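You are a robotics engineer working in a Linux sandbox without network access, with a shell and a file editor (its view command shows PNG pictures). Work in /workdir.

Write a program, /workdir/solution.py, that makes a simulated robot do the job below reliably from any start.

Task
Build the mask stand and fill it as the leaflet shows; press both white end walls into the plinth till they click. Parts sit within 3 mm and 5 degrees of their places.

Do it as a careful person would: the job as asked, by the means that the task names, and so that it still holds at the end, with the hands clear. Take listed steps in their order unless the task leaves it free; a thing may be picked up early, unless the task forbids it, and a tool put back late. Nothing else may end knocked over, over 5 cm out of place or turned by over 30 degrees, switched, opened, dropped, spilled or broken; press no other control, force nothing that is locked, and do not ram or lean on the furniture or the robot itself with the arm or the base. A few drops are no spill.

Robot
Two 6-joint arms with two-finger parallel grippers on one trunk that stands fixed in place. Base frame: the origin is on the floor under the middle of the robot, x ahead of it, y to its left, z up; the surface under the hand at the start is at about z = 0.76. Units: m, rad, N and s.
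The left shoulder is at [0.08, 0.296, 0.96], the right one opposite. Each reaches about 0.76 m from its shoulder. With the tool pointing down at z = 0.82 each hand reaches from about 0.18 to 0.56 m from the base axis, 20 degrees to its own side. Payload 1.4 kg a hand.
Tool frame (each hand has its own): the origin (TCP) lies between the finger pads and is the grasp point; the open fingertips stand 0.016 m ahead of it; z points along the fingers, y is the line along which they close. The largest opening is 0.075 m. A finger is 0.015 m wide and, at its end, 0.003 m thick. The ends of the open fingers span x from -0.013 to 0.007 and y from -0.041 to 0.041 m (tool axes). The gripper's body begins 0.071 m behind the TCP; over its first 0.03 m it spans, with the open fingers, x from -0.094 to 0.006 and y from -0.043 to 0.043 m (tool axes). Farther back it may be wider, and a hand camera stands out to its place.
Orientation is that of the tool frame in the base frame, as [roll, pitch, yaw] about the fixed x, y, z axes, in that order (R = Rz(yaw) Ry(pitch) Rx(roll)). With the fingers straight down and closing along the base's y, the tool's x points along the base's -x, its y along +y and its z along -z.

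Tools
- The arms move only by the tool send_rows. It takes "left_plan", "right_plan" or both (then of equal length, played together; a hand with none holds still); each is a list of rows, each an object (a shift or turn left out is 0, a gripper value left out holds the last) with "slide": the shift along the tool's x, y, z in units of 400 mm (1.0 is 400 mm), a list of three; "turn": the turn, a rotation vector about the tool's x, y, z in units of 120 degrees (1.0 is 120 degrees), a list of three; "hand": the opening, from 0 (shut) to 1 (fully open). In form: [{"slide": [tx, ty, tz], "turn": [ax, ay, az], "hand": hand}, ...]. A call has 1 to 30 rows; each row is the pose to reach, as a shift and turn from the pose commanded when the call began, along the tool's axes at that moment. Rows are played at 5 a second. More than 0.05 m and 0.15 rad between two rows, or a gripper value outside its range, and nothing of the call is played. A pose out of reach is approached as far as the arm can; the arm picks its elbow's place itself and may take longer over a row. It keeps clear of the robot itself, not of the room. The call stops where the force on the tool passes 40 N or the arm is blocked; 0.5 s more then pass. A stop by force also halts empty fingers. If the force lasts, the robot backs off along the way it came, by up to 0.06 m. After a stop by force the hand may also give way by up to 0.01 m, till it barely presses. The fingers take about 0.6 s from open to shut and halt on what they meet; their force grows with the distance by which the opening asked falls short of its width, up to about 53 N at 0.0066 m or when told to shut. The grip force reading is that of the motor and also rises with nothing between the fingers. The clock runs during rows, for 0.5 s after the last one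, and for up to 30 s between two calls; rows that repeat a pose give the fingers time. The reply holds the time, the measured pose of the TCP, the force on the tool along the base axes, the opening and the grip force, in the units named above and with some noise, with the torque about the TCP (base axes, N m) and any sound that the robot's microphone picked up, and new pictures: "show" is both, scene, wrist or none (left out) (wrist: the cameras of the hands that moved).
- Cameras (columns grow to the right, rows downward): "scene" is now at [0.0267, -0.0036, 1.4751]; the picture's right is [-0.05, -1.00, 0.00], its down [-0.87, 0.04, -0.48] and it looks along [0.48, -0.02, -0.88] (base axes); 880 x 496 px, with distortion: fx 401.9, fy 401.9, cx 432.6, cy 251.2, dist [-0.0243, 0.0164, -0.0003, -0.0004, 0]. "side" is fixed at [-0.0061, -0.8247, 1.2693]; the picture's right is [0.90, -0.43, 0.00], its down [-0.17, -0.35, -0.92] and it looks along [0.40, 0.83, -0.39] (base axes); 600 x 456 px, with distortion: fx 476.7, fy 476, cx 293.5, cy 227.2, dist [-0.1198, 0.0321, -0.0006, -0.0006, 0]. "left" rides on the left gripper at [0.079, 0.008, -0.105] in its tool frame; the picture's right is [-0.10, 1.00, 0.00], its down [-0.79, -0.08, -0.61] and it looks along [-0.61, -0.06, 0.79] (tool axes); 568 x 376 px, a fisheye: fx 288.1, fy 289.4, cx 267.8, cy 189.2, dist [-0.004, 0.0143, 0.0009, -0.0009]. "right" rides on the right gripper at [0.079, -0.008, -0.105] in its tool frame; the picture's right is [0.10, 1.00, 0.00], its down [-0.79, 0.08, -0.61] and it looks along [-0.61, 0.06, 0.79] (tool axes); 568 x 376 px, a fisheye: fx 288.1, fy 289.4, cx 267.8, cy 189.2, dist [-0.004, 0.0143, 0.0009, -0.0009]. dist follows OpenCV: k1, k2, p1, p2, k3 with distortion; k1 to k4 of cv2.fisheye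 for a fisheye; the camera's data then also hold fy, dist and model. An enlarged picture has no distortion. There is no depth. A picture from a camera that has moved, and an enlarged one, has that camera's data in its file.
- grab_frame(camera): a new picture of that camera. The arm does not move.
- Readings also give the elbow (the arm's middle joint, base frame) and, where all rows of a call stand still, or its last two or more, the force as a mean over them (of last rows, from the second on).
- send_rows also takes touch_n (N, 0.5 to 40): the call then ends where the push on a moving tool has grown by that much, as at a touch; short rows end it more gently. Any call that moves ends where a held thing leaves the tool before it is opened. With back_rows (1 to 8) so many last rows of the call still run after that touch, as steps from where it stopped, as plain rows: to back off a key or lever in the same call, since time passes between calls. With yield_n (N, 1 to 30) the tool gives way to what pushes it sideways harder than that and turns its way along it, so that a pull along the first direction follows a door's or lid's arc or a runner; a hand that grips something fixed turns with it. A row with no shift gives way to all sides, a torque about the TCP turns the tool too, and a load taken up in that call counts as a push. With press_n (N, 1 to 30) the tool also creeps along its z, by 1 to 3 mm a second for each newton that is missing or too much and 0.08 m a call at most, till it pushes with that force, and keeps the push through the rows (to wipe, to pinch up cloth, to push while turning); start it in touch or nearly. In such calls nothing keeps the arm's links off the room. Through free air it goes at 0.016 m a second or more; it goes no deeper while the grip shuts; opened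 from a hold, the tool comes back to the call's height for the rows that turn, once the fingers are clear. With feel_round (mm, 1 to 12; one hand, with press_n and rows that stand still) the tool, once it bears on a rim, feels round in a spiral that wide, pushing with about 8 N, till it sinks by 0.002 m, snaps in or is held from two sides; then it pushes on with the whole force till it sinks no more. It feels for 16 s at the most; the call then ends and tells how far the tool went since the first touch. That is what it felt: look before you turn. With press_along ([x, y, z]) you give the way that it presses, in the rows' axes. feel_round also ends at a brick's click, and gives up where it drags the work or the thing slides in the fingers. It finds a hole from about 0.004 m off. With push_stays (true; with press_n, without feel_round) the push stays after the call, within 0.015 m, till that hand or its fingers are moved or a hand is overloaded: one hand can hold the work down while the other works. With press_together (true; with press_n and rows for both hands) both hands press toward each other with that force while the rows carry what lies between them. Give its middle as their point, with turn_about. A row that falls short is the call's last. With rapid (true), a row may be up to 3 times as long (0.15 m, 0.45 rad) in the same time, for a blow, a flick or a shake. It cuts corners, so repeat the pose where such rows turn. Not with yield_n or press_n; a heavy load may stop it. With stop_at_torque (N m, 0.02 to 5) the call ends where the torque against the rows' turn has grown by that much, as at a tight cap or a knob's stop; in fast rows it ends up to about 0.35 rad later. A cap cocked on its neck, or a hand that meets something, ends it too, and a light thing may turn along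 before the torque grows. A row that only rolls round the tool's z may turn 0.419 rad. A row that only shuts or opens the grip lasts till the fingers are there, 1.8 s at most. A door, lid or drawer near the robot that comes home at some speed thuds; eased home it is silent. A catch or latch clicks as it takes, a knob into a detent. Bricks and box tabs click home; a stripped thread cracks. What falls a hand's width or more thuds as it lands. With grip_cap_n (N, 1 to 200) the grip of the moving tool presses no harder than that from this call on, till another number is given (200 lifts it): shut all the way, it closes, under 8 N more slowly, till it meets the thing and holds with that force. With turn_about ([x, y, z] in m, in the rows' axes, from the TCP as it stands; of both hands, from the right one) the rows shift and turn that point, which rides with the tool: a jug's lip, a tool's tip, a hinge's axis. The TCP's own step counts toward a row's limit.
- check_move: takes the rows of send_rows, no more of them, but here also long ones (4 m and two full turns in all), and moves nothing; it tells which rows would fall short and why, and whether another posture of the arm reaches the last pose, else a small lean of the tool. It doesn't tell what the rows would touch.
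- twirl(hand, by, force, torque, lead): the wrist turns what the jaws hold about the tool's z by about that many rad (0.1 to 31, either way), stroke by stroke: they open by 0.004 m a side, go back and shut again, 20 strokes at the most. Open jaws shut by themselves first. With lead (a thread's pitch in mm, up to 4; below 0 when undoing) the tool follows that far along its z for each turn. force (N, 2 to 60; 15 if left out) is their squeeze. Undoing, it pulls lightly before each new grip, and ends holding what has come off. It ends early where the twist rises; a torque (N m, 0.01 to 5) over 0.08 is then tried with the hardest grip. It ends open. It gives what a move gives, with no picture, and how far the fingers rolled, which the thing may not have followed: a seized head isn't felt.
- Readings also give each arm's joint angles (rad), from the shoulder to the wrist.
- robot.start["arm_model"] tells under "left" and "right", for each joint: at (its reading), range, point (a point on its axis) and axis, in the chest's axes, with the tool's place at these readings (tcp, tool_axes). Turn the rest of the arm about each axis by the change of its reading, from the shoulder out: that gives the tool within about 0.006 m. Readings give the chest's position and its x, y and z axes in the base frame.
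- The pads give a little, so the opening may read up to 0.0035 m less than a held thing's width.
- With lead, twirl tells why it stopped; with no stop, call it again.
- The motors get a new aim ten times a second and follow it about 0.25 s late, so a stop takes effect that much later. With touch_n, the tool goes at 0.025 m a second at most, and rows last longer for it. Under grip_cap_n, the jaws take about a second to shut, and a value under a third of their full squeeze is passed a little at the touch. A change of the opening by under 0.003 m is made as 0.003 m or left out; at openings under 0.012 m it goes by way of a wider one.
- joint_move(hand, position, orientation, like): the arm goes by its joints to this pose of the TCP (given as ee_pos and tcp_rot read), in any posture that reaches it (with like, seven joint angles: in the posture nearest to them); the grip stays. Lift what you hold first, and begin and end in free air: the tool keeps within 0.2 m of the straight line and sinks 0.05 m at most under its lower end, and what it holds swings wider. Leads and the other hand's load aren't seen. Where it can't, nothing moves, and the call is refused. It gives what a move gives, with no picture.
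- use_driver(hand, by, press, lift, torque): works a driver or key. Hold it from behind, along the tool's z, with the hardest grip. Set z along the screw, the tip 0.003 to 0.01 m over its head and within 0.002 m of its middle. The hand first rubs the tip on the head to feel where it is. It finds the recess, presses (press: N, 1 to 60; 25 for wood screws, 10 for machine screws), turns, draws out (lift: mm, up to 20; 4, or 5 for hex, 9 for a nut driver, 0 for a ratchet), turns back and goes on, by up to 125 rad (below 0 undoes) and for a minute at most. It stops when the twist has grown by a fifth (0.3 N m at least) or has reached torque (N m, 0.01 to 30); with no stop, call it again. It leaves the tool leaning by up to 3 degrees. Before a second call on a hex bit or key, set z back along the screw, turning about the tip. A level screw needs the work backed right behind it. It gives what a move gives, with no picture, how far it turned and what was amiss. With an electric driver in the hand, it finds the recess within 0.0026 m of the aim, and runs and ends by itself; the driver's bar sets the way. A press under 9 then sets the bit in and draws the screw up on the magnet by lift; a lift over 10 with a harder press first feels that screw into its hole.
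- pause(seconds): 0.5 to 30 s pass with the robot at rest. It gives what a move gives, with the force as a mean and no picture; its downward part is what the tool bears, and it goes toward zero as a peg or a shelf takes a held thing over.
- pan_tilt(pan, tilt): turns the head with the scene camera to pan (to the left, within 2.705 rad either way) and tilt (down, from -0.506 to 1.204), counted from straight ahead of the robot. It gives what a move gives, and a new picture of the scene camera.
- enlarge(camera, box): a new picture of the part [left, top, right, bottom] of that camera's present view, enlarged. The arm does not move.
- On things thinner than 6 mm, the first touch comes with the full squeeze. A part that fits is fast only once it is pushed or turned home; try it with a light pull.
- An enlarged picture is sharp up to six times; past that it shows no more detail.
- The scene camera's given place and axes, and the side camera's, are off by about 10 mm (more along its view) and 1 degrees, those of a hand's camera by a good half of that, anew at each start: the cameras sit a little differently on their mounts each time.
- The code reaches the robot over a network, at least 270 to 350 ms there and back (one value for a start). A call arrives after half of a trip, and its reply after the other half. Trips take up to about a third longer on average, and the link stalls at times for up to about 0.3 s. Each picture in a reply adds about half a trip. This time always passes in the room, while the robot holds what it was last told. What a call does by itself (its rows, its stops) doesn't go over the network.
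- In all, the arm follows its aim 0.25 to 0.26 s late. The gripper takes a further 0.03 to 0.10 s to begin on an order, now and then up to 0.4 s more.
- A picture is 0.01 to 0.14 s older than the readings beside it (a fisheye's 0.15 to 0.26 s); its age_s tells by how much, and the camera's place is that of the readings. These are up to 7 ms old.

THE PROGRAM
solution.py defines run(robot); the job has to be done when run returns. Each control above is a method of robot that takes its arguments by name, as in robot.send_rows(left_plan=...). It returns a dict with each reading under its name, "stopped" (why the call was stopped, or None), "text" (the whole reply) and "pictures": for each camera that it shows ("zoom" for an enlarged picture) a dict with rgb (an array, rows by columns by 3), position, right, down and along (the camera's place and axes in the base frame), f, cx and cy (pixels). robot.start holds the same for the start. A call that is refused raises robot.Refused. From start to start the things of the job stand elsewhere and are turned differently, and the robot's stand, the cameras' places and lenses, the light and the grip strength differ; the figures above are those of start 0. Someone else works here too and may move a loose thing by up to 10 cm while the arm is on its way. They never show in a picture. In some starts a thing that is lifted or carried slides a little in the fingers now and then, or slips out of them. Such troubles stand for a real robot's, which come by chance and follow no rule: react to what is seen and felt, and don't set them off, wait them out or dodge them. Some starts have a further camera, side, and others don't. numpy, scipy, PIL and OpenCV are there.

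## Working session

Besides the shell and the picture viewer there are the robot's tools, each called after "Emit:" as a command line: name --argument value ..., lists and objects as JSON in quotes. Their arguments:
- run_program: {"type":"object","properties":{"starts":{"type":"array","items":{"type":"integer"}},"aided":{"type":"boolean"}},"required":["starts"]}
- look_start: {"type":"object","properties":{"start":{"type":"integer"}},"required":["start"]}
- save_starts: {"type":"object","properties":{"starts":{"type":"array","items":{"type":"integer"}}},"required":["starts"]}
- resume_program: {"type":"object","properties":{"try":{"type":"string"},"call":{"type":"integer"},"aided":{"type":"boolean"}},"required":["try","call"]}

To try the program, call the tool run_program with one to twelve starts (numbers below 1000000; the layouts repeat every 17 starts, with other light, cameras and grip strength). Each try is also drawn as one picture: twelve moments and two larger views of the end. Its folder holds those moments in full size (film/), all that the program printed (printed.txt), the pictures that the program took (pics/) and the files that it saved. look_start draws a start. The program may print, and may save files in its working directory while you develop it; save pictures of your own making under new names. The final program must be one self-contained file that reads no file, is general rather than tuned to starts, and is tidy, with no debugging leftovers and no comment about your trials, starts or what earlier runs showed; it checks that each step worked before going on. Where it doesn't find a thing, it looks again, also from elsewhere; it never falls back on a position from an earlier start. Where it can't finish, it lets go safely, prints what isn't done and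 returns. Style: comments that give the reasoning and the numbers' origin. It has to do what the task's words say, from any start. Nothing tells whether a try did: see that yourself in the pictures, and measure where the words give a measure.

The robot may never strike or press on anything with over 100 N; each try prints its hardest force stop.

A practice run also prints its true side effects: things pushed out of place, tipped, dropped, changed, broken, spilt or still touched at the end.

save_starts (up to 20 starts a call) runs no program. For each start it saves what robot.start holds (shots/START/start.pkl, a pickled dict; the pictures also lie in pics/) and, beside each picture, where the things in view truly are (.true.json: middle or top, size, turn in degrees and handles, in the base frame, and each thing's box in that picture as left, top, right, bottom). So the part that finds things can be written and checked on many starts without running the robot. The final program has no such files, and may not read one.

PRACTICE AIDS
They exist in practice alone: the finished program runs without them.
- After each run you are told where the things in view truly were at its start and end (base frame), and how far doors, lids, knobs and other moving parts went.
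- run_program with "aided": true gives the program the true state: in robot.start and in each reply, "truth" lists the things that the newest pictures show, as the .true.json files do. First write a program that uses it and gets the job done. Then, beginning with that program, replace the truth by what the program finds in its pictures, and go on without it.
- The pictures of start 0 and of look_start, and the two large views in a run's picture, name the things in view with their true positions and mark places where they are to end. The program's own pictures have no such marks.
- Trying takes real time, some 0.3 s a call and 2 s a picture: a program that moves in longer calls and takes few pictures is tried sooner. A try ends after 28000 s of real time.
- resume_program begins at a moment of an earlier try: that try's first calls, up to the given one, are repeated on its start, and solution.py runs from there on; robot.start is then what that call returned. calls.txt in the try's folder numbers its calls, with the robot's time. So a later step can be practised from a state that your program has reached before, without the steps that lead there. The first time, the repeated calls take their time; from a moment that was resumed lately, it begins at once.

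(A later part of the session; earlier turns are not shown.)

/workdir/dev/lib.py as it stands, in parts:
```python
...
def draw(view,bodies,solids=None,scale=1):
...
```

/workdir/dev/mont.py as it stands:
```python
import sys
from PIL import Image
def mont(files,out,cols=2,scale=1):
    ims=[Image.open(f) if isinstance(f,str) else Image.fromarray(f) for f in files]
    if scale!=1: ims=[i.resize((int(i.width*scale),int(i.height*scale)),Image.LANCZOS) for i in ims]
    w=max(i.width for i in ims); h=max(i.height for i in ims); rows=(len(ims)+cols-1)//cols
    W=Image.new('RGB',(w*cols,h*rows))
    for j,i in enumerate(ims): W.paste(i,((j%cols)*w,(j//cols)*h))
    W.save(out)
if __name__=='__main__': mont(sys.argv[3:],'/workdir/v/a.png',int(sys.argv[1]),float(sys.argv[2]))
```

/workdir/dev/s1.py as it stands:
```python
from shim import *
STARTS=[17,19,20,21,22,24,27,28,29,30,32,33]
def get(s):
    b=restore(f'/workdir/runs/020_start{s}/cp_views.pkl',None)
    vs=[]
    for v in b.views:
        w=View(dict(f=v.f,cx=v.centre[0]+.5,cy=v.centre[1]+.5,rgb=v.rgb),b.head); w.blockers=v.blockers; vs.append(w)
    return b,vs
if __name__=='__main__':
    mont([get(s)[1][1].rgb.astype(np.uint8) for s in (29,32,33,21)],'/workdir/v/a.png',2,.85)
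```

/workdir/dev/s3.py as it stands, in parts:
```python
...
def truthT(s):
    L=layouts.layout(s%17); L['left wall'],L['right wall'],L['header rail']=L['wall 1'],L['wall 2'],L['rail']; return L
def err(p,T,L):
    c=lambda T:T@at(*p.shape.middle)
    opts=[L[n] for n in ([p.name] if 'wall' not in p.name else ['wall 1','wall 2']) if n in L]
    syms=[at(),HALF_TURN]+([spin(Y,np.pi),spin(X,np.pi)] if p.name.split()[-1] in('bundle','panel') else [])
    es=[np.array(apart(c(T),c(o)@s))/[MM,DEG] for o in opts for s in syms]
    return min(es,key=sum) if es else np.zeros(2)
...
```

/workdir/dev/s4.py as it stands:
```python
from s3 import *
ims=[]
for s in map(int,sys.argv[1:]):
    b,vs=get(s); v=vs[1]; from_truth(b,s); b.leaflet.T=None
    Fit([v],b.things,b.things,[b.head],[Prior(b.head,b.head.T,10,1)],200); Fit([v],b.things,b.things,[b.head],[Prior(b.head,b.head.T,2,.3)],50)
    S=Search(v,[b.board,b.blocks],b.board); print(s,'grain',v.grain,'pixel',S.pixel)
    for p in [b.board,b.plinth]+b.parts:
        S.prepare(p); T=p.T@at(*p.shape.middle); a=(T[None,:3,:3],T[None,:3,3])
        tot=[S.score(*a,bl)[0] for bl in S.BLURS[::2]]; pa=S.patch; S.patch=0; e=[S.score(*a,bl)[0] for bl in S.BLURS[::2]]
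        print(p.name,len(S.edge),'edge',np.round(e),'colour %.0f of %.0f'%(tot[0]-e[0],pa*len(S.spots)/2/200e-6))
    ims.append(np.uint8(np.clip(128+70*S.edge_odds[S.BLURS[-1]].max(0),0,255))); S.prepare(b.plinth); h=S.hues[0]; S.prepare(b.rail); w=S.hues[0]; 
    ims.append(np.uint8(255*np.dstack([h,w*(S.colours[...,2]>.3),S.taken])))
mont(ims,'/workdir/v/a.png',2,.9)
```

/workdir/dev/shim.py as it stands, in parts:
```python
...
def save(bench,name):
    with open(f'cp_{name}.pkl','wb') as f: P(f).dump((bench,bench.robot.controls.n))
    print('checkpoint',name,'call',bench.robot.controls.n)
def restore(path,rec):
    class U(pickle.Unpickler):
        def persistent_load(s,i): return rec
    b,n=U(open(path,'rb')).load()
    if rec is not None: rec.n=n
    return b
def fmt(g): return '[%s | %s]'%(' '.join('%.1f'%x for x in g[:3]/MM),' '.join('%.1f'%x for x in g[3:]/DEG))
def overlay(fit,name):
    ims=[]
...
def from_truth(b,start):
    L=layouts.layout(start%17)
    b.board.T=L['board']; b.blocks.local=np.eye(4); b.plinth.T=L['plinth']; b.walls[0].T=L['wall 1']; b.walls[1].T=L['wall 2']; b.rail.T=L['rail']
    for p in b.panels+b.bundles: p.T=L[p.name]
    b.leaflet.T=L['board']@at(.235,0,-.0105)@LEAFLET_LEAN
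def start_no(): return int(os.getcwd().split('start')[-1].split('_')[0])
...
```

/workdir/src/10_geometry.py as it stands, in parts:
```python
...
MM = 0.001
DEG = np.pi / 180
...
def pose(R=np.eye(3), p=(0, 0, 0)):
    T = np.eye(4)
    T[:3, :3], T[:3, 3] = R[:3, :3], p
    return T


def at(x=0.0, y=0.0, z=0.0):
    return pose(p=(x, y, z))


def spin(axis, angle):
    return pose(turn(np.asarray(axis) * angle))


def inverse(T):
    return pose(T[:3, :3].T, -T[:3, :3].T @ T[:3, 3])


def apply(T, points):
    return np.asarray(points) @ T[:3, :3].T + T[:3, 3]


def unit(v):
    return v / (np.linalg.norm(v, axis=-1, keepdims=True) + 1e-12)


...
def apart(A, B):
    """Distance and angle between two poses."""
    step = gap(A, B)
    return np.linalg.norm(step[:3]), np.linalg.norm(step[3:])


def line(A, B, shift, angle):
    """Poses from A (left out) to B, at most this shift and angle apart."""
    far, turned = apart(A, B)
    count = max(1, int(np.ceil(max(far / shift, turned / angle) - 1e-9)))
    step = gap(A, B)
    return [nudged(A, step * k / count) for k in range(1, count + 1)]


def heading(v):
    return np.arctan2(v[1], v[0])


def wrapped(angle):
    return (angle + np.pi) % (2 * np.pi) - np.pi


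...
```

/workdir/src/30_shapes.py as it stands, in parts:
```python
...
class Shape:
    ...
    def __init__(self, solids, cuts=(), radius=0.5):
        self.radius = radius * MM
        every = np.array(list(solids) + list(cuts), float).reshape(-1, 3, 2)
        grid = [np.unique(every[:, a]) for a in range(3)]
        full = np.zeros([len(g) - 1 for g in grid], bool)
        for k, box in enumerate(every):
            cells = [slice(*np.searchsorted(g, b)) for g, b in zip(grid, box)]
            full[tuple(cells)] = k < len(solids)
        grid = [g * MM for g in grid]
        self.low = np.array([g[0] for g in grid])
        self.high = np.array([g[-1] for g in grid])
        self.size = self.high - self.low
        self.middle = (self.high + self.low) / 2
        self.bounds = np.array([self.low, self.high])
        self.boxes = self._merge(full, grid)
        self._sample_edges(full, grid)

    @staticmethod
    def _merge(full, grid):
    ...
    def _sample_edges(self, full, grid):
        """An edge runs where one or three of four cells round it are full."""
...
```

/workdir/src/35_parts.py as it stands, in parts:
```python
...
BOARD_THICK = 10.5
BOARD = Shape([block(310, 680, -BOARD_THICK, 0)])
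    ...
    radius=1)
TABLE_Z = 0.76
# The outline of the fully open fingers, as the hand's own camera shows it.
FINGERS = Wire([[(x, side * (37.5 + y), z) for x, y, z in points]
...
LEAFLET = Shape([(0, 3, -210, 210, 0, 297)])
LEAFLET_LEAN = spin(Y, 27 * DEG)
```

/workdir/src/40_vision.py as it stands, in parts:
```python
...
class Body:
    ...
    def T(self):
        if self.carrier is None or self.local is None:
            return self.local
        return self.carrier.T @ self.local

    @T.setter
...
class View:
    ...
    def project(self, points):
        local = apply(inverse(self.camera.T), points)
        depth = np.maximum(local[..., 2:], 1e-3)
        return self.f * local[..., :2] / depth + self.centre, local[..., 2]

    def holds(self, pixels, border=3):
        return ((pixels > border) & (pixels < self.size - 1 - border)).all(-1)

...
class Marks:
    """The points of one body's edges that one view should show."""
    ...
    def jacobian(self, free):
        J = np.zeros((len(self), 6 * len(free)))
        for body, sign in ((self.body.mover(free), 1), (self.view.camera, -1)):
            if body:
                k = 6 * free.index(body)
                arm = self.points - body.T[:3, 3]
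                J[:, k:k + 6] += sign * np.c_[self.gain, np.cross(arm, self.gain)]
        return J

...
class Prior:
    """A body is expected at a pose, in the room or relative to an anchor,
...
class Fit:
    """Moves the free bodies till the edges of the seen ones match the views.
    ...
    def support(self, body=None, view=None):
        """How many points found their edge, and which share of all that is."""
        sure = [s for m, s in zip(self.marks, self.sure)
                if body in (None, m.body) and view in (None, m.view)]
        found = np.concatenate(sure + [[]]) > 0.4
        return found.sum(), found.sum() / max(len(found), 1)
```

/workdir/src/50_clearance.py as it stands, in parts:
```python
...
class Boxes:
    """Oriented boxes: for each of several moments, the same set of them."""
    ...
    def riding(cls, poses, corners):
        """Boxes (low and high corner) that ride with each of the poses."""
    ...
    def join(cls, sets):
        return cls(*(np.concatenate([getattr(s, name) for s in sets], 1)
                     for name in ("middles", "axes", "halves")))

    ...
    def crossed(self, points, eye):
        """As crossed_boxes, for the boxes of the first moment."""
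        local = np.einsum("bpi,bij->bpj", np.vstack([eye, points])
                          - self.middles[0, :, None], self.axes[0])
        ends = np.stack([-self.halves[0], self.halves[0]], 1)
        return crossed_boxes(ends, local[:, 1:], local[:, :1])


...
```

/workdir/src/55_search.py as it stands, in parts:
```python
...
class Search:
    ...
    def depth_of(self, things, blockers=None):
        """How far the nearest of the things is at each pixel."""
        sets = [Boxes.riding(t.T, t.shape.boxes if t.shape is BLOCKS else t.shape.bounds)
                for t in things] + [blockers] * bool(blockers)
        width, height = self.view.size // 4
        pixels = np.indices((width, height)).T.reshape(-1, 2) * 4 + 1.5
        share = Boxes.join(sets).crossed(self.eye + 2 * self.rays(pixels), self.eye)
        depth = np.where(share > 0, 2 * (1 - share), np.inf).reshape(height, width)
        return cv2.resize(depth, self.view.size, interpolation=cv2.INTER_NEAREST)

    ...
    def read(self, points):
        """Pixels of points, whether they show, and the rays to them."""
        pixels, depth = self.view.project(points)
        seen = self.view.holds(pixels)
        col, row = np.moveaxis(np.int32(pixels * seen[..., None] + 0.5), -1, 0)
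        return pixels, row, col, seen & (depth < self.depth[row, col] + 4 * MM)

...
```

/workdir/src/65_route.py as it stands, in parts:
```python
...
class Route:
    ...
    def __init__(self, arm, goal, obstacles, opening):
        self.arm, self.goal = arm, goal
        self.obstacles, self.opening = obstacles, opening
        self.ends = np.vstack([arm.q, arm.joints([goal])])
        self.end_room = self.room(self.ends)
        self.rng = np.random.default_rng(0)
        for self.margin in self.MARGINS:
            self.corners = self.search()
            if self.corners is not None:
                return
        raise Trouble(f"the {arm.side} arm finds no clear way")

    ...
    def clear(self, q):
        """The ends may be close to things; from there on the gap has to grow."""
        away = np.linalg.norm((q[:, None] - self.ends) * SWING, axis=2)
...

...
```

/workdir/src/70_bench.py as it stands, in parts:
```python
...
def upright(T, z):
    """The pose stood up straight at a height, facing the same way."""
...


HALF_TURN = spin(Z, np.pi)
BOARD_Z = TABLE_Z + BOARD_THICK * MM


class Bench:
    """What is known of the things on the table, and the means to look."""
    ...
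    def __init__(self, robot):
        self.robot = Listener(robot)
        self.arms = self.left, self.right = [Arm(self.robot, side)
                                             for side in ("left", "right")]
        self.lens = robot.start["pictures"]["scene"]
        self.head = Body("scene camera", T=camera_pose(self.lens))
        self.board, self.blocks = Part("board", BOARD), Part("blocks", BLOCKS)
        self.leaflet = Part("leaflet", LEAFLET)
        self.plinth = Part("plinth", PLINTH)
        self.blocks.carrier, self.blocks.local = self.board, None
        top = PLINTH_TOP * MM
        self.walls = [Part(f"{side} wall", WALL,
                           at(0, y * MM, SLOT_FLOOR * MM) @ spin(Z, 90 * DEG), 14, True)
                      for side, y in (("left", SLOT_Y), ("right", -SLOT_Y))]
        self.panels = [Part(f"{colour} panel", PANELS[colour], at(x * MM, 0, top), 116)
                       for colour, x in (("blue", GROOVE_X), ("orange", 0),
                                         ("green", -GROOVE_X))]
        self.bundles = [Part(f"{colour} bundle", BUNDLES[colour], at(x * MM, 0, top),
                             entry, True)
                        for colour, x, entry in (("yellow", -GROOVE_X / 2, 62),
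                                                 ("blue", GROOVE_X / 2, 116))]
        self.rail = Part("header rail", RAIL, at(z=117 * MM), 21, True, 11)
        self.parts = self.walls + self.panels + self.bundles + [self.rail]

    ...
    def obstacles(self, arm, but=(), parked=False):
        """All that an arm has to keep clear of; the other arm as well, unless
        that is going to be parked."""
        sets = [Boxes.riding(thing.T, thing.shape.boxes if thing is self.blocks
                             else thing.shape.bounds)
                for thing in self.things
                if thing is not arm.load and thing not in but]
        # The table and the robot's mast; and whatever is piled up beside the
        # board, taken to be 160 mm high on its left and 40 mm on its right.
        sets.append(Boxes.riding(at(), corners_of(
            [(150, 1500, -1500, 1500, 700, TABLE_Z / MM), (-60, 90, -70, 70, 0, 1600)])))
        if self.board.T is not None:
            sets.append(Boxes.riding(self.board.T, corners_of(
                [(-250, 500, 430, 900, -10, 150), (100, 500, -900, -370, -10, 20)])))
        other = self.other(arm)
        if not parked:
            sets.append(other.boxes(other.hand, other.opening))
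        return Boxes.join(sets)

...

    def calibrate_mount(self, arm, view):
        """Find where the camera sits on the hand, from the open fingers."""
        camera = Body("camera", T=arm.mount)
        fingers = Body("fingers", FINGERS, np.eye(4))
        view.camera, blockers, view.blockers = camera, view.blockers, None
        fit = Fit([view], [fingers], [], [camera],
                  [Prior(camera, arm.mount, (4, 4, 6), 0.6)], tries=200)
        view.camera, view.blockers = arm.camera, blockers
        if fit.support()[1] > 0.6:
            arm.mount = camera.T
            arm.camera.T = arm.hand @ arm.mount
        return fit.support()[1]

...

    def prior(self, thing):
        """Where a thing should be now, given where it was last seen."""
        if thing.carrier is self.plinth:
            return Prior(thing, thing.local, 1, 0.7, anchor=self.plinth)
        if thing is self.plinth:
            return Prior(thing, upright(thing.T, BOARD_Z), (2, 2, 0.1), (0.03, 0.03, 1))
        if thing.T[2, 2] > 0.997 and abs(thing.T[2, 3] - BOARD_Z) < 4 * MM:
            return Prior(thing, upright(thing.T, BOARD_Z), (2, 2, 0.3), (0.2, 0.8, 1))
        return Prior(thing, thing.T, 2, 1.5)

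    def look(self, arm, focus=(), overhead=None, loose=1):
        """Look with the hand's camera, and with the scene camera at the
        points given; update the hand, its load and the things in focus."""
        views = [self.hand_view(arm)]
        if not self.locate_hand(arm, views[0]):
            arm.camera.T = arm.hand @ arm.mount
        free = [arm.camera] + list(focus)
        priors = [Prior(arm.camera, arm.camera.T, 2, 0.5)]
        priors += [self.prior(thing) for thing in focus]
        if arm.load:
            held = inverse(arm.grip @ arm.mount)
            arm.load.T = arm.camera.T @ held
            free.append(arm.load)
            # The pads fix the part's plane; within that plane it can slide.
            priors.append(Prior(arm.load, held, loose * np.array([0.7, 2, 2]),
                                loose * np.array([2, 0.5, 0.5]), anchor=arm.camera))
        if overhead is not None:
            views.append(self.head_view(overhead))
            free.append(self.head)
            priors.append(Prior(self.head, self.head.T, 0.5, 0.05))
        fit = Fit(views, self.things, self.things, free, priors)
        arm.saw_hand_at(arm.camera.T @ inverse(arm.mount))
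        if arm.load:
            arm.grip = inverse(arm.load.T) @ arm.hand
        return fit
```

View /workdir/v/a.png

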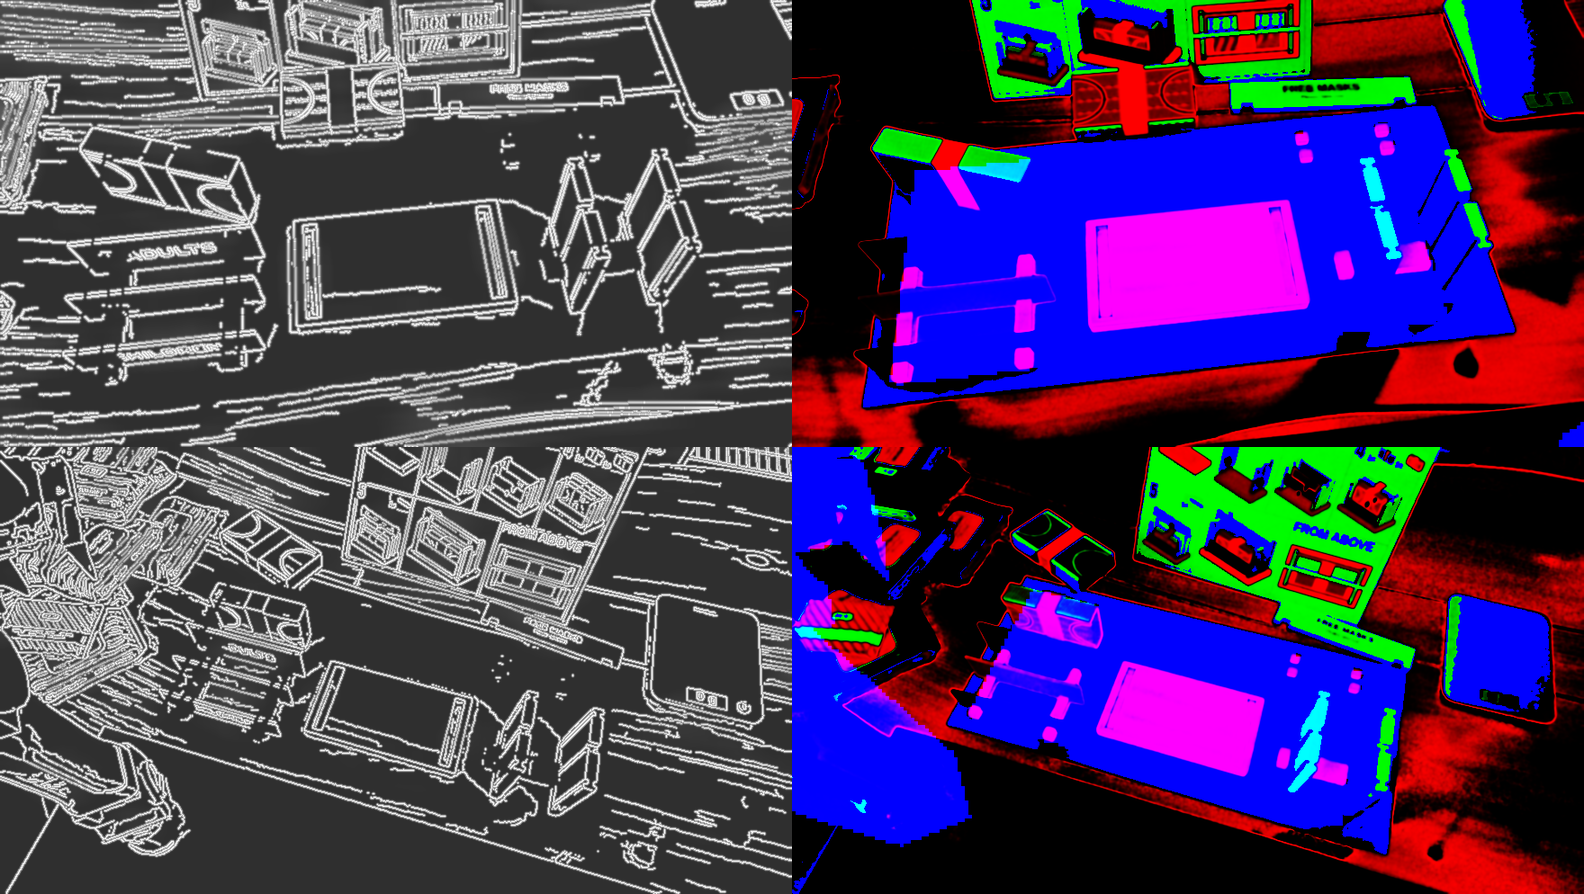

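```bash
cd /workdir; python3 - <<'E'
p='src/30_shapes.py'; s=open(p).read()
s=s.replace('''        self._sample_edges(full, grid)

''','''        self.hull = self.boxes if len(solids) > 1 else self.bounds  # cuts filled in
        self._sample_edges(full, grid)

''',1)
open(p,'w').write(s)
p='src/55_search.py'; s=open(p).read()
s=s.replace('''        sets = [Boxes.riding(t.T, t.shape.boxes if t.shape is BLOCKS else t.shape.bounds)
                for t in things] + [blockers] * bool(blockers)
''','''        sets = [Boxes.riding(t.T, t.shape.hull) for t in things]
        sets += [blockers] if blockers else []
''')
open(p,'w').write(s)
p='src/70_bench.py'; s=open(p).read()
s=s.replace('''        sets = [Boxes.riding(thing.T, thing.shape.boxes if thing is self.blocks
                             else thing.shape.bounds)
                for thing in self.things
''','''        sets = [Boxes.riding(thing.T, thing.shape.hull) for thing in self.things
''')
open(p,'w').write(s)
p='dev/shim.py'; s=open(p).read()
s=s.replace('''    if rec is not None: rec.n=n
''','''    if rec is not None: rec.n=n
    for t in [b.board,b.blocks,b.plinth,b.leaflet]+b.parts:
        w=t.name.split(); t.shape={'board':BOARD,'blocks':BLOCKS,'plinth':PLINTH,'leaflet':LEAFLET,'wall':WALL,'rail':RAIL,'panel':PANELS.get(w[0]),'bundle':BUNDLES.get(w[0])}[w[-1]]
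''')
open(p,'w').write(s)
E
cd dev; python3 s4.py 29 33 | cut -c1-100 | awk '{print $1,$2,$(NF-2),$NF}' | tr '\n' ';'; echo; python3 s3.py 29 33; python3 mont.py 2 1 ../v/s29.png ../v/s33.png
```

```text
29 grain 0.84672177 0.0010618462533608902;board 110 -23 102;plinth 88 70 101;left wall 7 90;right wall 9 90;blue panel 11 71;orange panel 18 60;green panel 3 48;yellow bundle 49 101;blue bundle 17 102;header rail 28 69;33 grain 1.7812971 0.0014528021592810204;board 110 -23 102;plinth 88 66 101;left wall 15 90;right wall 8 90;blue panel 11 71;orange panel 11 60;green panel 6 48;yellow bundle 30 101;blue bundle 21 102;header rail 33 69;
29 board 101(9,1) 68(140,0) 58(50,1) 0.4+1.6s
29 plinth 254(1,0) 0.6+1.1s
29 leaflet 39(0,0) 32(0,0) 27(0,0) 0.5+1.2s
29 blue panel 89(1,0) 0.5+1.1s
29 orange panel 87(1,2) 59(29,0) 54(25,0) 0.5+1.2s
29 green panel 63(3,0) 0.5+1.2s
29 left wall 91(1,0) 57(291,90) 49(524,87) 0.5+0.9s
29 right wall 63(2,1) 60(507,90) 54(288,91) 0.6+0.9s
29 yellow bundle 95(4,6) 95(1,3) 91(13,2) 0.5+1.1s
29 blue bundle 85(1,0) 0.5+1.1s
29 header rail 106(1,0) 80(7,4) 77(27,1) 0.5+1.1s
33 board 124(18,0) 118(7,0) 116(43,0) 0.4+1.0s
33 plinth 191(320,0) 0.5+1.0s
33 leaflet 62(0,0) 41(0,0) 38(0,0) 0.5+1.3s
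33 blue panel 53(320,0) 0.5+1.1s
33 orange panel 65(645,3) 53(659,90) 51(632,3) 0.5+1.1s
33 green panel 44(319,0) 0.5+1.1s
33 left wall 103(321,1) 76(314,1) 74(330,1) 0.5+0.8s
33 right wall 86(314,1) 19(334,110) 17(379,115) 0.6+0.9s
33 yellow bundle 58(319,2) 35(327,23) 0.5+1.1s
33 blue bundle 69(307,8) 62(315,4) 58(309,4) 0.6+1.1s
33 header rail 47(255,51) 44(365,8) 41(229,140) 0.5+1.1s
```

View /workdir/v/a.png

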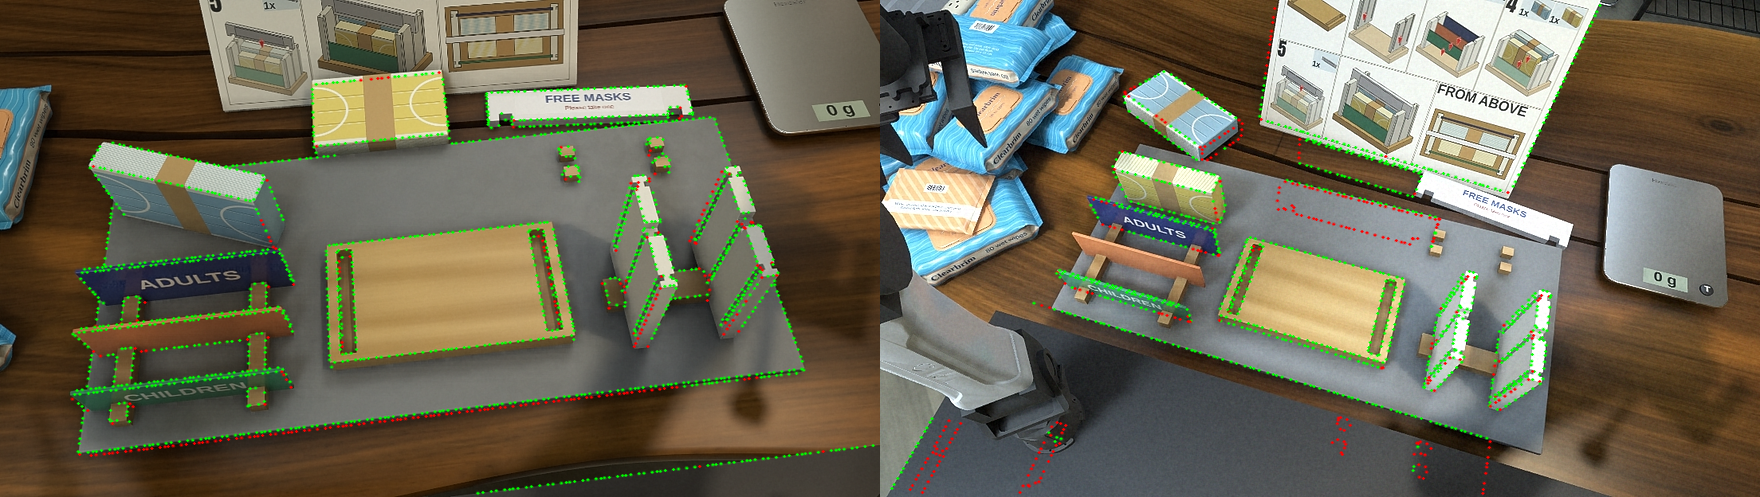

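```bash
cd /workdir; cat > src/55_search.py <<'E'


# --------------------------------------------------------------- searching

# Colours are log(red / green), log(blue / green) and log(green) of a lit face,
# less those of the grey board; that takes out the camera's cast and exposure.
# Each thing has one for its broad faces and one for the rest.
WHITE = [(0.01, -0.02, 0.6)] * 2
TINTS = {"board": [(0, 0, 0)] * 2, "plinth": [(0.19, -0.38, 0.35)] * 2,
         "blue panel": [(-0.05, 0.42, -0.45)] * 2,
         "orange panel": [(0.49, -0.41, 0)] * 2,
         "green panel": [(-0.42, -0.22, 0.1)] * 2,
         "blue bundle": [(-0.16, 0.06, 0.5), (-0.03, -0.02, 0.5)],
         "yellow bundle": [(0.08, -0.48, 0.5), (0.03, -0.16, 0.55)]}


class Search:
    """Finds one thing anywhere in a view. Random resting poses are scored by
    the edges and colours that they explain and the known things don't, and
    the best are varied till they are close enough for a Fit."""

    BINS = 8  # directions of edges
    BLURS = np.repeat([7, 5, 3.5, 2.2, 1.4], 2) * MM

    def __init__(self, view, thing, known, board):
        self.view, self.thing, self.shape = view, thing, thing.shape
        self.board = board.T
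        self.eye = view.camera.T[:3, 3]
        self.pixel = (self.eye[2] - TABLE_Z) / -view.camera.T[2, 2] / view.f
        self.weigh_colours([t for t in known if t is not board])
        self.weigh_edges(known)
        self.sample_shape()

    def rays(self, pixels):
        flat = (pixels - self.view.centre) / self.view.f
        return np.c_[flat, np.ones(len(flat))] @ self.view.camera.T[:3, :3].T

    def depth_of(self, sets):
        """How far the nearest of some boxes is at each pixel."""
        width, height = self.view.size // 4
        pixels = np.indices((width, height)).T.reshape(-1, 2) * 4 + 1.5
        share = Boxes.join(sets).crossed(self.eye + 2 * self.rays(pixels), self.eye)
        depth = np.where(share > 0, 2 * (1 - share), np.inf).reshape(height, width)
        return cv2.resize(depth, self.view.size, interpolation=cv2.INTER_NEAREST)

    def hue_fit(self, tint, slack=0.08):
        """Shade and glare wash a hue out, but hardly change it otherwise."""
        strength, way = np.linalg.norm(tint[:2]), unit(np.add(tint[:2], 1e-6))
        miss = (self.colours[..., :2] - tint[:2]) @ np.c_[way, way[::-1] * [1, -1]]
        miss /= slack + strength * np.array([0.25, 0.08])
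        return np.exp(-0.5 * np.sum(miss ** 2, 2) ** 2)

    def weigh_colours(self, solids):
        log = np.log(cv2.GaussianBlur(self.view.rgb, (0, 0), 1.2) + 4)
        self.colours = (log - log[..., 1:2] * [1, 0, 1])[..., [0, 2, 1]]
        self.depth = self.depth_of([self.view.blockers] + [
            Boxes.riding(t.T, t.shape.hull) for t in solids])
        self.taken = np.isfinite(self.depth)
        grey = (self.hue_fit((0, 0), 0.15) > 0.5) & ~self.taken
        if self.board is None:
            self.colours[..., 2] = 0
        else:
            on_board = self.depth_of([Boxes.riding(self.board, BOARD.hull)])
            grey &= np.isfinite(on_board)
            self.depth = np.minimum(self.depth, on_board)
        if grey.any():
            self.colours -= np.median(self.colours[grey], 0)
        if self.board is not None:
            self.taken |= (self.hue_fit((0, 0)) > 0.5) & (abs(self.colours[..., 2]) < 0.3)
        self.tints = np.array(TINTS.get(self.thing.name, WHITE))
        self.hues = np.array([self.hue_fit(tint) for tint in self.tints])

    def weigh_edges(self, known):
        """For each blur and direction, the log odds that a pixel lies on a
        thing's edge: one is found there 8 times in 10, against the rate at
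        which such edges lie about in that part of the picture."""
        gx, gy = self.view.slopes
        level = 8 * (1.2 + self.view.grain)
        found = cv2.Canny(np.int16(8 * gx), np.int16(8 * gy), level, 2 * level,
                          L2gradient=True)
        for thing in known:
            marks = Marks(self.view, thing, [(t.shape, t.T) for t in known])
            for pixel, run in zip(marks.pixels, marks.normals[:, ::-1] * [5, -5]):
                cv2.line(found, np.int32(pixel - run), np.int32(pixel + run), 0, 4)
        doubled = np.arctan2(2 * np.sum(gx * gy, 2), np.sum(gx * gx - gy * gy, 2))
        odds = {blur: [] for blur in self.BLURS}
        for k in range(self.BINS):
            along = abs(wrapped(doubled - 2 * np.pi * k / self.BINS)) < 5 / self.BINS
            far = self.pixel * cv2.distanceTransform(
                np.uint8(~along | (found == 0)), cv2.DIST_L2, 3)
            for blur, maps in odds.items():
                hit = np.exp(-0.5 * np.minimum(far / blur, 9) ** 2)
                usual = np.clip(cv2.blur(hit, (61, 61)), 0.15, 0.8)
                maps.append(hit * np.log(0.8 / usual)
                            + (1 - hit) * np.log(0.3 / (1.1 - usual)))
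        self.edge_odds = {blur: np.float32(maps) for blur, maps in odds.items()}

    def sample_shape(self):
        """About 110 points on the edges and 80 on the faces."""
        shape = self.shape
        self.stride = max(len(shape.rank) * shape.SPACING / 110, 8 * MM)
        self.edge = np.flatnonzero(shape.convex
                                   & (shape.rank < shape.SPACING / self.stride))
        areas = np.prod(shape.size) / shape.size
        axes = np.repeat([0, 1, 2], np.ceil(80 * areas / areas.sum()).astype(int))
        steps = np.arange(len(axes))
        self.normals = np.eye(3)[axes] * (-1) ** steps[:, None]
        even = np.outer(steps // 2, [0.8192, 0.671, 0.5497]) % 1 - 0.5
        self.spots = shape.size * np.where(self.normals, self.normals / 2, 0.9 * even)
        self.patch = min(2 * areas.sum() / len(axes), 500 * MM ** 2)
        self.kinds = np.minimum(axes, 1)

    def poses(self, guesses):
        """Turns and middles for guesses of x, y, yaw, pitch and roll (about
        the thing's length). Each is let down till it rests."""
        R = Rotation.from_euler("ZXY", guesses[:, 2:]).as_matrix()
        middles = np.c_[guesses[:, :2], np.zeros(len(R))]
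        points = self.edge_points(R, middles)
        floor = TABLE_Z
        if self.board is not None:
            local = apply(inverse(self.board), points)
            over = (abs(local[..., :2]) < BOARD.high[:2] - 4 * MM).all(2)
            floor = floor + over * BOARD_THICK * MM
        middles[:, 2] = (floor - points[..., 2]).max(1)
        return R, middles

    def edge_points(self, R, middles):
        local = self.shape.points[self.edge] - self.shape.middle
        return local @ R.transpose(0, 2, 1) + middles[:, None]

    def read(self, points):
        """The pixels of points, exact and whole, and whether they show."""
        pixels, depth = self.view.project(points)
        seen = self.view.holds(pixels)
        col, row = np.moveaxis(np.int32(pixels * seen[..., None] + 0.5), -1, 0)
        return pixels, row, col, seen & (depth < self.depth[row, col] + 4 * MM)

    def score(self, R, middles, blur=BLURS[-1]):
        """The log odds of each pose, where 10 mm of edge or 200 square
        millimetres of face count as one look; and the share of its faces that
        has the right colour."""
        shape, edge, turned = self.shape, self.edge, R.transpose(0, 2, 1)
        toward = unit(((self.eye - middles)[:, None] @ R)[:, 0])
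        points = self.edge_points(R, middles)
        pixels, row, col, seen = self.read(points)
        run = self.view.project(points + MM * shape.along[edge] @ turned)[0] - pixels
        way = np.arctan2(run[..., 0], -run[..., 1]) * self.BINS / np.pi
        odds = self.edge_odds[blur][np.int32(way.round()) % self.BINS, row, col]
        a, b = toward @ shape.face_a[edge].T, toward @ shape.face_b[edge].T
        seen &= np.maximum(a, b) > 0.05
        # An edge between two visible faces of one colour often fails to show.
        odds = np.where(np.minimum(a, b) > 0.05, np.maximum(odds, -0.3), odds)
        length = np.sqrt(1.001 - (toward @ shape.along[edge].T) ** 2) * self.stride
        total = np.sum(odds * seen * length, 1) / (10 * MM)
        total[points[..., 0].min(1) < TABLE_EDGE] = -np.inf
        _, row, col, seen = self.read(self.spots @ turned + middles[:, None])
        # A face that is turned from the ceiling's light is darker.
        dark = self.tints[self.kinds, 2] - self.colours[row, col, 2]
        fit = self.hues[self.kinds, row, col] * (dark > -0.45) * (
            dark < 1.05 - 0.7 * R[:, 2] @ self.normals.T)
        area = np.maximum(toward @ self.normals.T, 0) * self.patch * seen
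        odds = fit * ~self.taken[row, col] - 0.7 * (1 - fit)
        return (total + np.sum(odds * area, 1) / (200 * MM ** 2),
                np.sum(fit * area, 1) / (area.sum(1) + 1e-9))

    def scores(self, guesses, blur):
        return np.concatenate([self.score(*self.poses(some), blur)[0] for some
                               in np.array_split(guesses, len(guesses) // 1000 + 1)])

    def first_guesses(self, rolls, rng, count=16000):
        """Put middles where the picture has the thing's colour."""
        width = int(np.median(self.shape.size) / self.pixel / 2) + 1
        chance = cv2.blur(self.hues[0] * ~self.taken, (width, width)).ravel().clip(1e-4)
        picks = rng.choice(len(chance), count, p=chance / chance.sum())
        rays = self.rays(np.stack(np.divmod(picks, self.view.size[0])[::-1], 1))
        guesses = np.c_[np.zeros((count, 2)), rng.uniform(-np.pi, np.pi, count),
                        np.zeros(count), rng.choice(rolls, count)]
        heights = self.poses(guesses)[1][:, 2:]
        middles = self.eye + rays * (heights - self.eye[2]) / np.minimum(rays[:, 2:], -0.01)
        guesses[:, :2] = middles[:, :2]
        if self.board is None:
            return guesses[np.linalg.norm(middles[:, :2], axis=1) < 0.8]
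        beyond = abs(apply(inverse(self.board), middles)) - BOARD.high
        return guesses[beyond[:, :2].max(1) < 0.25]

    def candidates(self, rolls, rng):
        """The few best poses for a thing that rests at one of these rolls.
        With more than one, it may also be propped up askew."""
        rolls, tumbles = np.array(rolls), len(rolls) > 1
        guesses = self.first_guesses(rolls, rng)
        if not len(guesses):
            return []
        scores = self.scores(guesses, self.BLURS[0])
        for blur, keep in zip(self.BLURS, np.geomspace(300, 30, 10).astype(int)):
            kept = guesses[np.argsort(-scores)[:keep]]
            spread = blur * np.array([1.3, 1.3, 10, 8 * tumbles, 25 * tumbles])
            varied = kept[:, None] + rng.normal(0, spread, (len(kept), 20, 5))
            varied[:, 0] = kept
            # Some are laid flat again, and one has its top and foot swapped.
            flat = rolls[abs(kept[:, 4:] - rolls).argmin(1), None]
            varied[:, 1:8, 3], varied[:, 1:8, 4] = 0, flat
            varied[:, 8] = np.where(flat > 1, kept * [1, 1, 1, -1, -1]
                                    + [0, 0, np.pi, 0, np.pi], kept)
            tried = self.scores(varied.reshape(-1, 5), blur).reshape(len(kept), -1)
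            tried -= 4 * (varied[..., 3] != 0)  # few things rest askew
            guesses, scores = varied[np.arange(len(kept)), tried.argmax(1)], tried.max(1)
        best = []
        for R, middle in zip(*self.poses(guesses[np.argsort(-scores)])):
            T = pose(R, middle) @ at(*-self.shape.middle)
            T = T @ HALF_TURN if T[0, 0] < 0 and T[2, 2] > 0.95 else T
            if not any(alike(T, other) for other in best):
                best.append(T)
        return best[:3]

    def judge(self, T):
        T = T[None] @ at(*self.shape.middle)
        return [value[0] for value in self.score(T[:, :3, :3], T[:, :3, 3])]


def alike(A, B):
    """Whether two poses are nearly the same, one maybe turned end for end."""
    return any((np.array(apart(A, C)) < (8 * MM, 8 * DEG)).all()
               for C in (B, B @ HALF_TURN))
E
python3 - <<'E'
p='src/70_bench.py'; s=open(p).read()
s=s.replace('''HALF_TURN = spin(Z, np.pi)
BOARD_Z = TABLE_Z + BOARD_THICK * MM


''','')
s=s.replace('''(150, 1500, -1500, 1500, 700, TABLE_Z / MM), (-60''','''(TABLE_EDGE / MM, 1500, -1500, 1500, 700, TABLE_Z / MM),
             (-60''')
open(p,'w').write(s)
p='src/10_geometry.py'; s=open(p).read()
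s+="HALF_TURN = spin(Z, np.pi)\n"
open(p,'w').write(s)
p='src/35_parts.py'; s=open(p).read()
s=s.replace("TABLE_Z = 0.76\n","TABLE_Z, TABLE_EDGE = 0.76, 0.15\nBOARD_Z = TABLE_Z + BOARD_THICK * MM\n").replace("LEAFLET_LEAN = spin(Y, 27 * DEG)","LEAFLET_LEAN = 27 * DEG")
open(p,'w').write(s)
p='src/40_vision.py'; s=open(p).read()
s=s.replace('''        return self.carrier.T @ self.local
''','''        return None if self.carrier.T is None else self.carrier.T @ self.local
''')
open(p,'w').write(s)
p='dev/shim.py'; s=open(p).read()
s=s.replace("@LEAFLET_LEAN","@spin(Y,LEAFLET_LEAN)")
open(p,'w').write(s)
E
cat > src/75_survey.py <<'E'


# ---------------------------------------------------------------- surveying

def identify(bench, thing, view):
    """Search one view for a thing. Its pose is set, or left None."""
    thing.T = None
    search = Search(view, thing, bench.things, bench.board)
    rolls = ([0, 90 * DEG] if thing in bench.parts
             else [LEAFLET_LEAN] if thing is bench.leaflet else [0])
    camera, results = view.camera.T, []
    for thing.T in search.candidates(rolls, bench.rng):
        if thing is bench.board:
            fit = bench.aim_head(view, 1)
        else:
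            riders = [t for t in bench.things if thing in (t, t.carrier)]
            fit = Fit([view], riders, bench.things, [thing], [bench.prior(thing)])
        (count, share), (odds, hue) = fit.support(), search.judge(thing.T)
        print("cand", thing.name, count, "%.2f %.0f %.2f" % (share, odds, hue), bench.err(thing))
        if count > 40 and share > 0.5 and hue > 0.3 and odds > 20:
            results.append((odds, thing.T, view.camera.T))
        view.camera.T = camera
    _, thing.T, view.camera.T = max(results, key=lambda r: r[0], default=(0, None, camera))
    return thing.T is not None
E
python3 - <<'E'
p='src/70_bench.py'; s=open(p).read()
s=s.replace('''        self.lens = robot.start["pictures"]["scene"]
''','''        self.rng = np.random.default_rng(0)
        self.lens = robot.start["pictures"]["scene"]
''').replace("self.blocks.carrier, self.blocks.local = self.board, None","self.blocks.carrier, self.blocks.local = self.board, at()")
s=s.replace('''    def calibrate_mount(self''','''    def aim_head(self, view, doubt):
        """Fit the scene camera, which may be off by 10 mm and a degree, and
        with it all known things; these stay on the level they rest on."""
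        free = [t for t in self.things if not t.carrier]
        for doubt, tries in ((doubt, 200), (0.2, 30)):
            priors = [self.prior(thing, 7 * doubt) for thing in free]
            fit = Fit([view], self.things, self.things, free + [self.head],
                      priors + [Prior(self.head, self.head.T, 10 * doubt, doubt)], tries)
        return fit

    def calibrate_mount(self''')
a=s.index("    def prior(self, thing):"); b=s.index("    def look(self")
s=s[:a]+'''    def prior(self, thing, loose=1):
        """Where a thing should be now, given where it was last seen."""
        T, slide = thing.T, 2 * loose
        if thing.carrier is self.plinth:
            return Prior(thing, thing.local, 1, 0.7, anchor=self.plinth)
        if thing in (self.plinth, self.board):
            return Prior(thing, upright(T, BOARD_Z), (slide, slide, 0.1), (0.03, 0.03, 1))
        for floor in (BOARD_Z, TABLE_Z):
            if T[2, 2] > 0.997 and abs(T[2, 3] - floor) < 4 * MM:
                return Prior(thing, upright(T, floor), (slide, slide, 0.3), (0.2, 0.8, 1))
        return Prior(thing, T, slide, 1.5)

'''+s[b:]
open(p,'w').write(s)
E
cat > dev/s5.py <<'E'
from s3 import *
import builtins
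for s in (list(map(int,sys.argv[1:])) or STARTS):
    b,vs=get(s); b.rng=np.random.default_rng(0); b.blocks.local=at(); L0=truthT(s); log=[]
    def e(p):
        D=b.board.T@inverse(L0['board']) if p is not b.board else at()
        return '(%.0f,%.0f)'%tuple(err(p,p.T,{k:D@T for k,T in L0.items()}))
    b.err=e; real=builtins.print; builtins.print=lambda *a:log.append(a)
    t=time.process_time(); out=[]
    for p,v in [(b.board,vs[0]),(b.plinth,vs[0]),(b.leaflet,vs[0])]+[(p,vs[1]) for p in b.panels+b.walls+b.bundles+[b.rail]]:
        if p is b.panels[0]: b.aim_head(v,.3)
        log.clear(); ok=identify(b,p,v)
        good=ok and max(eval(e(p)))<(30 if p is b.board else 4)
        out.append(p.name[:1]+p.name.split()[-1][:2]+(':%s %s'%(max(log,key=lambda l:float(l[3].split()[1]))[3],e(p)) if good else '!! '+' / '.join('%d %s %s'%l[2:] for l in log)))
        if not ok and p is b.board: break
    builtins.print=real; print(s,'%.0fs'%(time.process_time()-t),' | '.join(out))
    Image.fromarray(draw(vs[1],b.things)).save(f'/workdir/v/s{s}.png')
E
cd dev; python3 s5.py 17 19 20 21 22 24 > /tmp/a.txt 2>&1 & python3 s5.py 27 28 29 30 32 33; wait; cat /tmp/a.txt
```

```text
27 3s bbo!! 110 0.45 -4 0.30 (272,86) / 111 0.45 -8 0.30 (283,86) / 97 0.38 -13 0.79 (257,86)
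Traceback (most recent call last):
  File "/workdir/dev/s5.py", line 12, in <module>
    log.clear(); ok=identify(b,p,v)
  File "/workdir/src/75_survey.py", line 17, in identify
    fit = Fit([view], riders, bench.things, [thing], [bench.prior(thing)])
  File "/workdir/src/40_vision.py", line 232, in __init__
    self.sure, self.H = fit_once(self.marks, free, priors, reach,
  File "/workdir/src/40_vision.py", line 188, in fit_once
    J = np.vstack([m.jacobian(free) for m in marks])
  File "/workdir/src/40_vision.py", line 118, in jacobian
    k = 6 * free.index(body)
ValueError: <lib.Body object at 0x7f707318e490> is not in listTraceback (most recent call last):
  File "/workdir/dev/s5.py", line 12, in <module>
    log.clear(); ok=identify(b,p,v)
  File "/workdir/src/75_survey.py", line 17, in identify
    fit = Fit([view], riders, bench.things, [thing], [bench.prior(thing)])
  File "/workdir/src/40_vision.py", line 232, in __init__
    self.sure, self.H = fit_once(self.marks, free, priors, reach,
  File "/workdir/src/40_vision.py", line 188, in fit_once
    J = np.vstack([m.jacobian(free) for m in marks])
  File "/workdir/src/40_vision.py", line 118, in jacobian
    k = 6 * free.index(body)
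ValueError: <lib.Body object at 0x7fdca82b9eb0> is not in list
```

```bash
cd /workdir; sed -i 's/^            if body:$/            if body in free:/' src/40_vision.py; cd dev; python3 s5.py 17 19 20 21 22 24 > /tmp/a.txt 2>&1 & python3 s5.py 27 28 29 30 32 33; wait; cat /tmp/a.txt
```

```text
27 2s bbo!! 110 0.45 -4 0.30 (272,86) / 111 0.45 -8 0.30 (283,86) / 97 0.38 -13 0.79 (257,86)
28 19s bbo:0.59 106 0.58 (13,0) | ppl:0.98 242 0.93 (1,0) | lle:0.99 132 0.41 (0,0) | bpa:0.99 81 0.65 (1,0) | opa:0.98 93 0.97 (1,0) | gpa:0.98 60 0.56 (1,0) | lwa:0.89 99 0.87 (1,0) | rwa:0.80 78 0.82 (1,0) | ybu:0.92 71 0.73 (1,1) | bbu:0.94 71 0.67 (1,1) | hra:0.93 90 0.87 (2,2)
29 19s bbo:0.75 123 0.56 (11,1) | ppl:0.97 262 0.91 (1,0) | lle:0.89 99 0.58 (0,0) | bpa:0.98 79 0.58 (1,0) | opa:0.98 82 0.95 (1,0) | gpa:0.98 62 0.59 (1,0) | lwa:0.81 94 0.94 (1,0) | rwa:0.77 80 0.95 (1,0) | ybu!! 58 0.85 95 0.84 (8,6) / 53 0.80 77 0.80 (8,10) / 58 0.84 87 0.76 (9,7) | bbu:0.92 92 0.64 (1,1) | hra:0.97 110 0.87 (1,0)
30 20s bbo:0.82 214 0.56 (4,0) | ppl:0.95 257 0.94 (1,0) | lle:0.88 229 0.59 (0,0) | bpa:0.96 75 0.58 (1,0) | opa:0.96 76 0.95 (1,0) | gpa:0.93 54 0.50 (1,0) | lwa:0.76 83 0.97 (1,0) | rwa:0.84 80 0.92 (1,0) | ybu:0.93 72 0.65 (0,1) | bbu:0.98 80 0.67 (1,0) | hra:0.89 73 0.87 (1,0)
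32 20s bbo:0.68 78 0.63 (8,0) | ppl:0.96 255 0.90 (1,0) | lle:0.83 84 0.62 (0,0) | bpa:0.98 75 0.60 (1,0) | opa:0.99 86 0.97 (1,0) | gpa:0.95 46 0.50 (1,0) | lwa:0.85 112 0.99 (1,0) | rwa:0.88 78 0.99 (1,0) | ybu:1.00 73 0.76 (2,2) | bbu:0.94 96 0.73 (1,1) | hra:0.98 74 0.78 (1,0)
33 20s bbo:0.83 176 0.62 (12,1) | ppl:0.94 250 0.90 (1,0) | lle:0.91 182 0.67 (0,0) | bpa:0.88 40 0.66 (1,0) | opa!! 54 0.96 50 0.90 (1,0) / 61 0.92 52 0.68 (363,3) / 58 0.82 41 0.66 (341,4) | gpa:0.96 42 0.61 (2,0) | lwa:0.81 84 0.98 (1,0) | rwa:0.85 73 0.98 (1,0) | ybu:0.85 77 0.73 (1,1) | bbu!! 69 0.96 95 0.69 (1,2) / 68 0.94 107 0.69 (11,2) / 72 0.97 96 0.64 (6,2) | hra:0.97 105 0.93 (0,0)
17 19s bbo:0.80 186 0.55 (9,1) | ppl:0.98 246 0.92 (1,0) | lle:0.94 112 0.61 (0,0) | bpa:0.96 75 0.58 (1,0) | opa:0.97 82 0.96 (1,0) | gpa:0.96 48 0.48 (1,0) | lwa:0.84 89 0.92 (2,0) | rwa:0.81 86 0.96 (1,0) | ybu:0.88 67 0.67 (0,1) | bbu:0.96 79 0.75 (0,0) | hra:0.90 76 0.86 (1,0)
19 18s bbo:0.73 76 0.63 (6,0) | ppl:0.98 241 0.91 (1,0) | lle:0.83 50 0.72 (0,0) | bpa:0.85 70 0.62 (1,0) | opa:0.97 69 0.95 (1,0) | gpa:0.96 52 0.60 (1,0) | lwa:0.84 67 0.91 (1,0) | rwa:0.82 66 0.97 (1,0) | ybu:0.86 62 0.72 (1,1) | bbu:0.99 87 0.66 (1,1) | hra!! 37 0.84 27 0.92 (344,99) / 19 0.86 22 0.85 (399,11) / 27 0.93 26 0.94 (325,10)
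20 20s bbo:0.76 98 0.58 (2,0) | ppl:0.97 238 0.91 (1,0) | lle:0.87 158 0.73 (0,0) | bpa:0.96 77 0.55 (1,0) | opa:0.99 78 0.96 (1,0) | gpa:0.97 58 0.59 (1,0) | lwa:0.85 114 0.99 (1,0) | rwa:0.84 92 0.97 (1,0) | ybu:0.90 82 0.73 (1,2) | bbu:0.97 103 0.70 (1,1) | hra:0.95 106 0.90 (1,1)
21 20s bbo:0.58 91 0.52 (8,1) | ppl:0.98 253 0.90 (1,0) | lle:0.89 111 0.52 (0,0) | bpa:0.96 73 0.57 (1,0) | opa:0.97 85 0.96 (1,0) | gpa:0.97 58 0.53 (1,0) | lwa:0.82 69 0.88 (1,1) | rwa:0.74 61 0.89 (1,0) | ybu:0.93 69 0.65 (0,1) | bbu:0.93 83 0.71 (1,1) | hra!! 56 0.53 46 0.92 (452,104) / 54 0.53 50 0.97 (465,107) / 57 0.51 50 0.89 (441,102)
22 2s bbo!! 68 0.29 -11 0.60 (361,89) / 70 0.28 -21 0.63 (408,90) / 130 0.39 14 0.60 (164,89)
24 2s bbo!! 87 0.35 -38 0.42 (374,74) / 79 0.30 -9 0.60 (415,82) / 74 0.32 -43 0.36 (428,89)
```

```bash
cd /workdir/dev; python3 mont.py 2 .9 ../v/s19.png ../v/s21.png; python3 -c "
from s3 import *
for s in (19,21): L=truthT(s); print(L['rail'][:3,3],heading(L['rail'][:3,0])/DEG,L['board'][:3,3])"
```

```text
[ 0.51 -0.28  0.77] -89.00000000000001 [0.47 0.03 0.77]
[ 0.36 -0.14  0.77] -179.00000000000003 [0.52 0.03 0.77]
```

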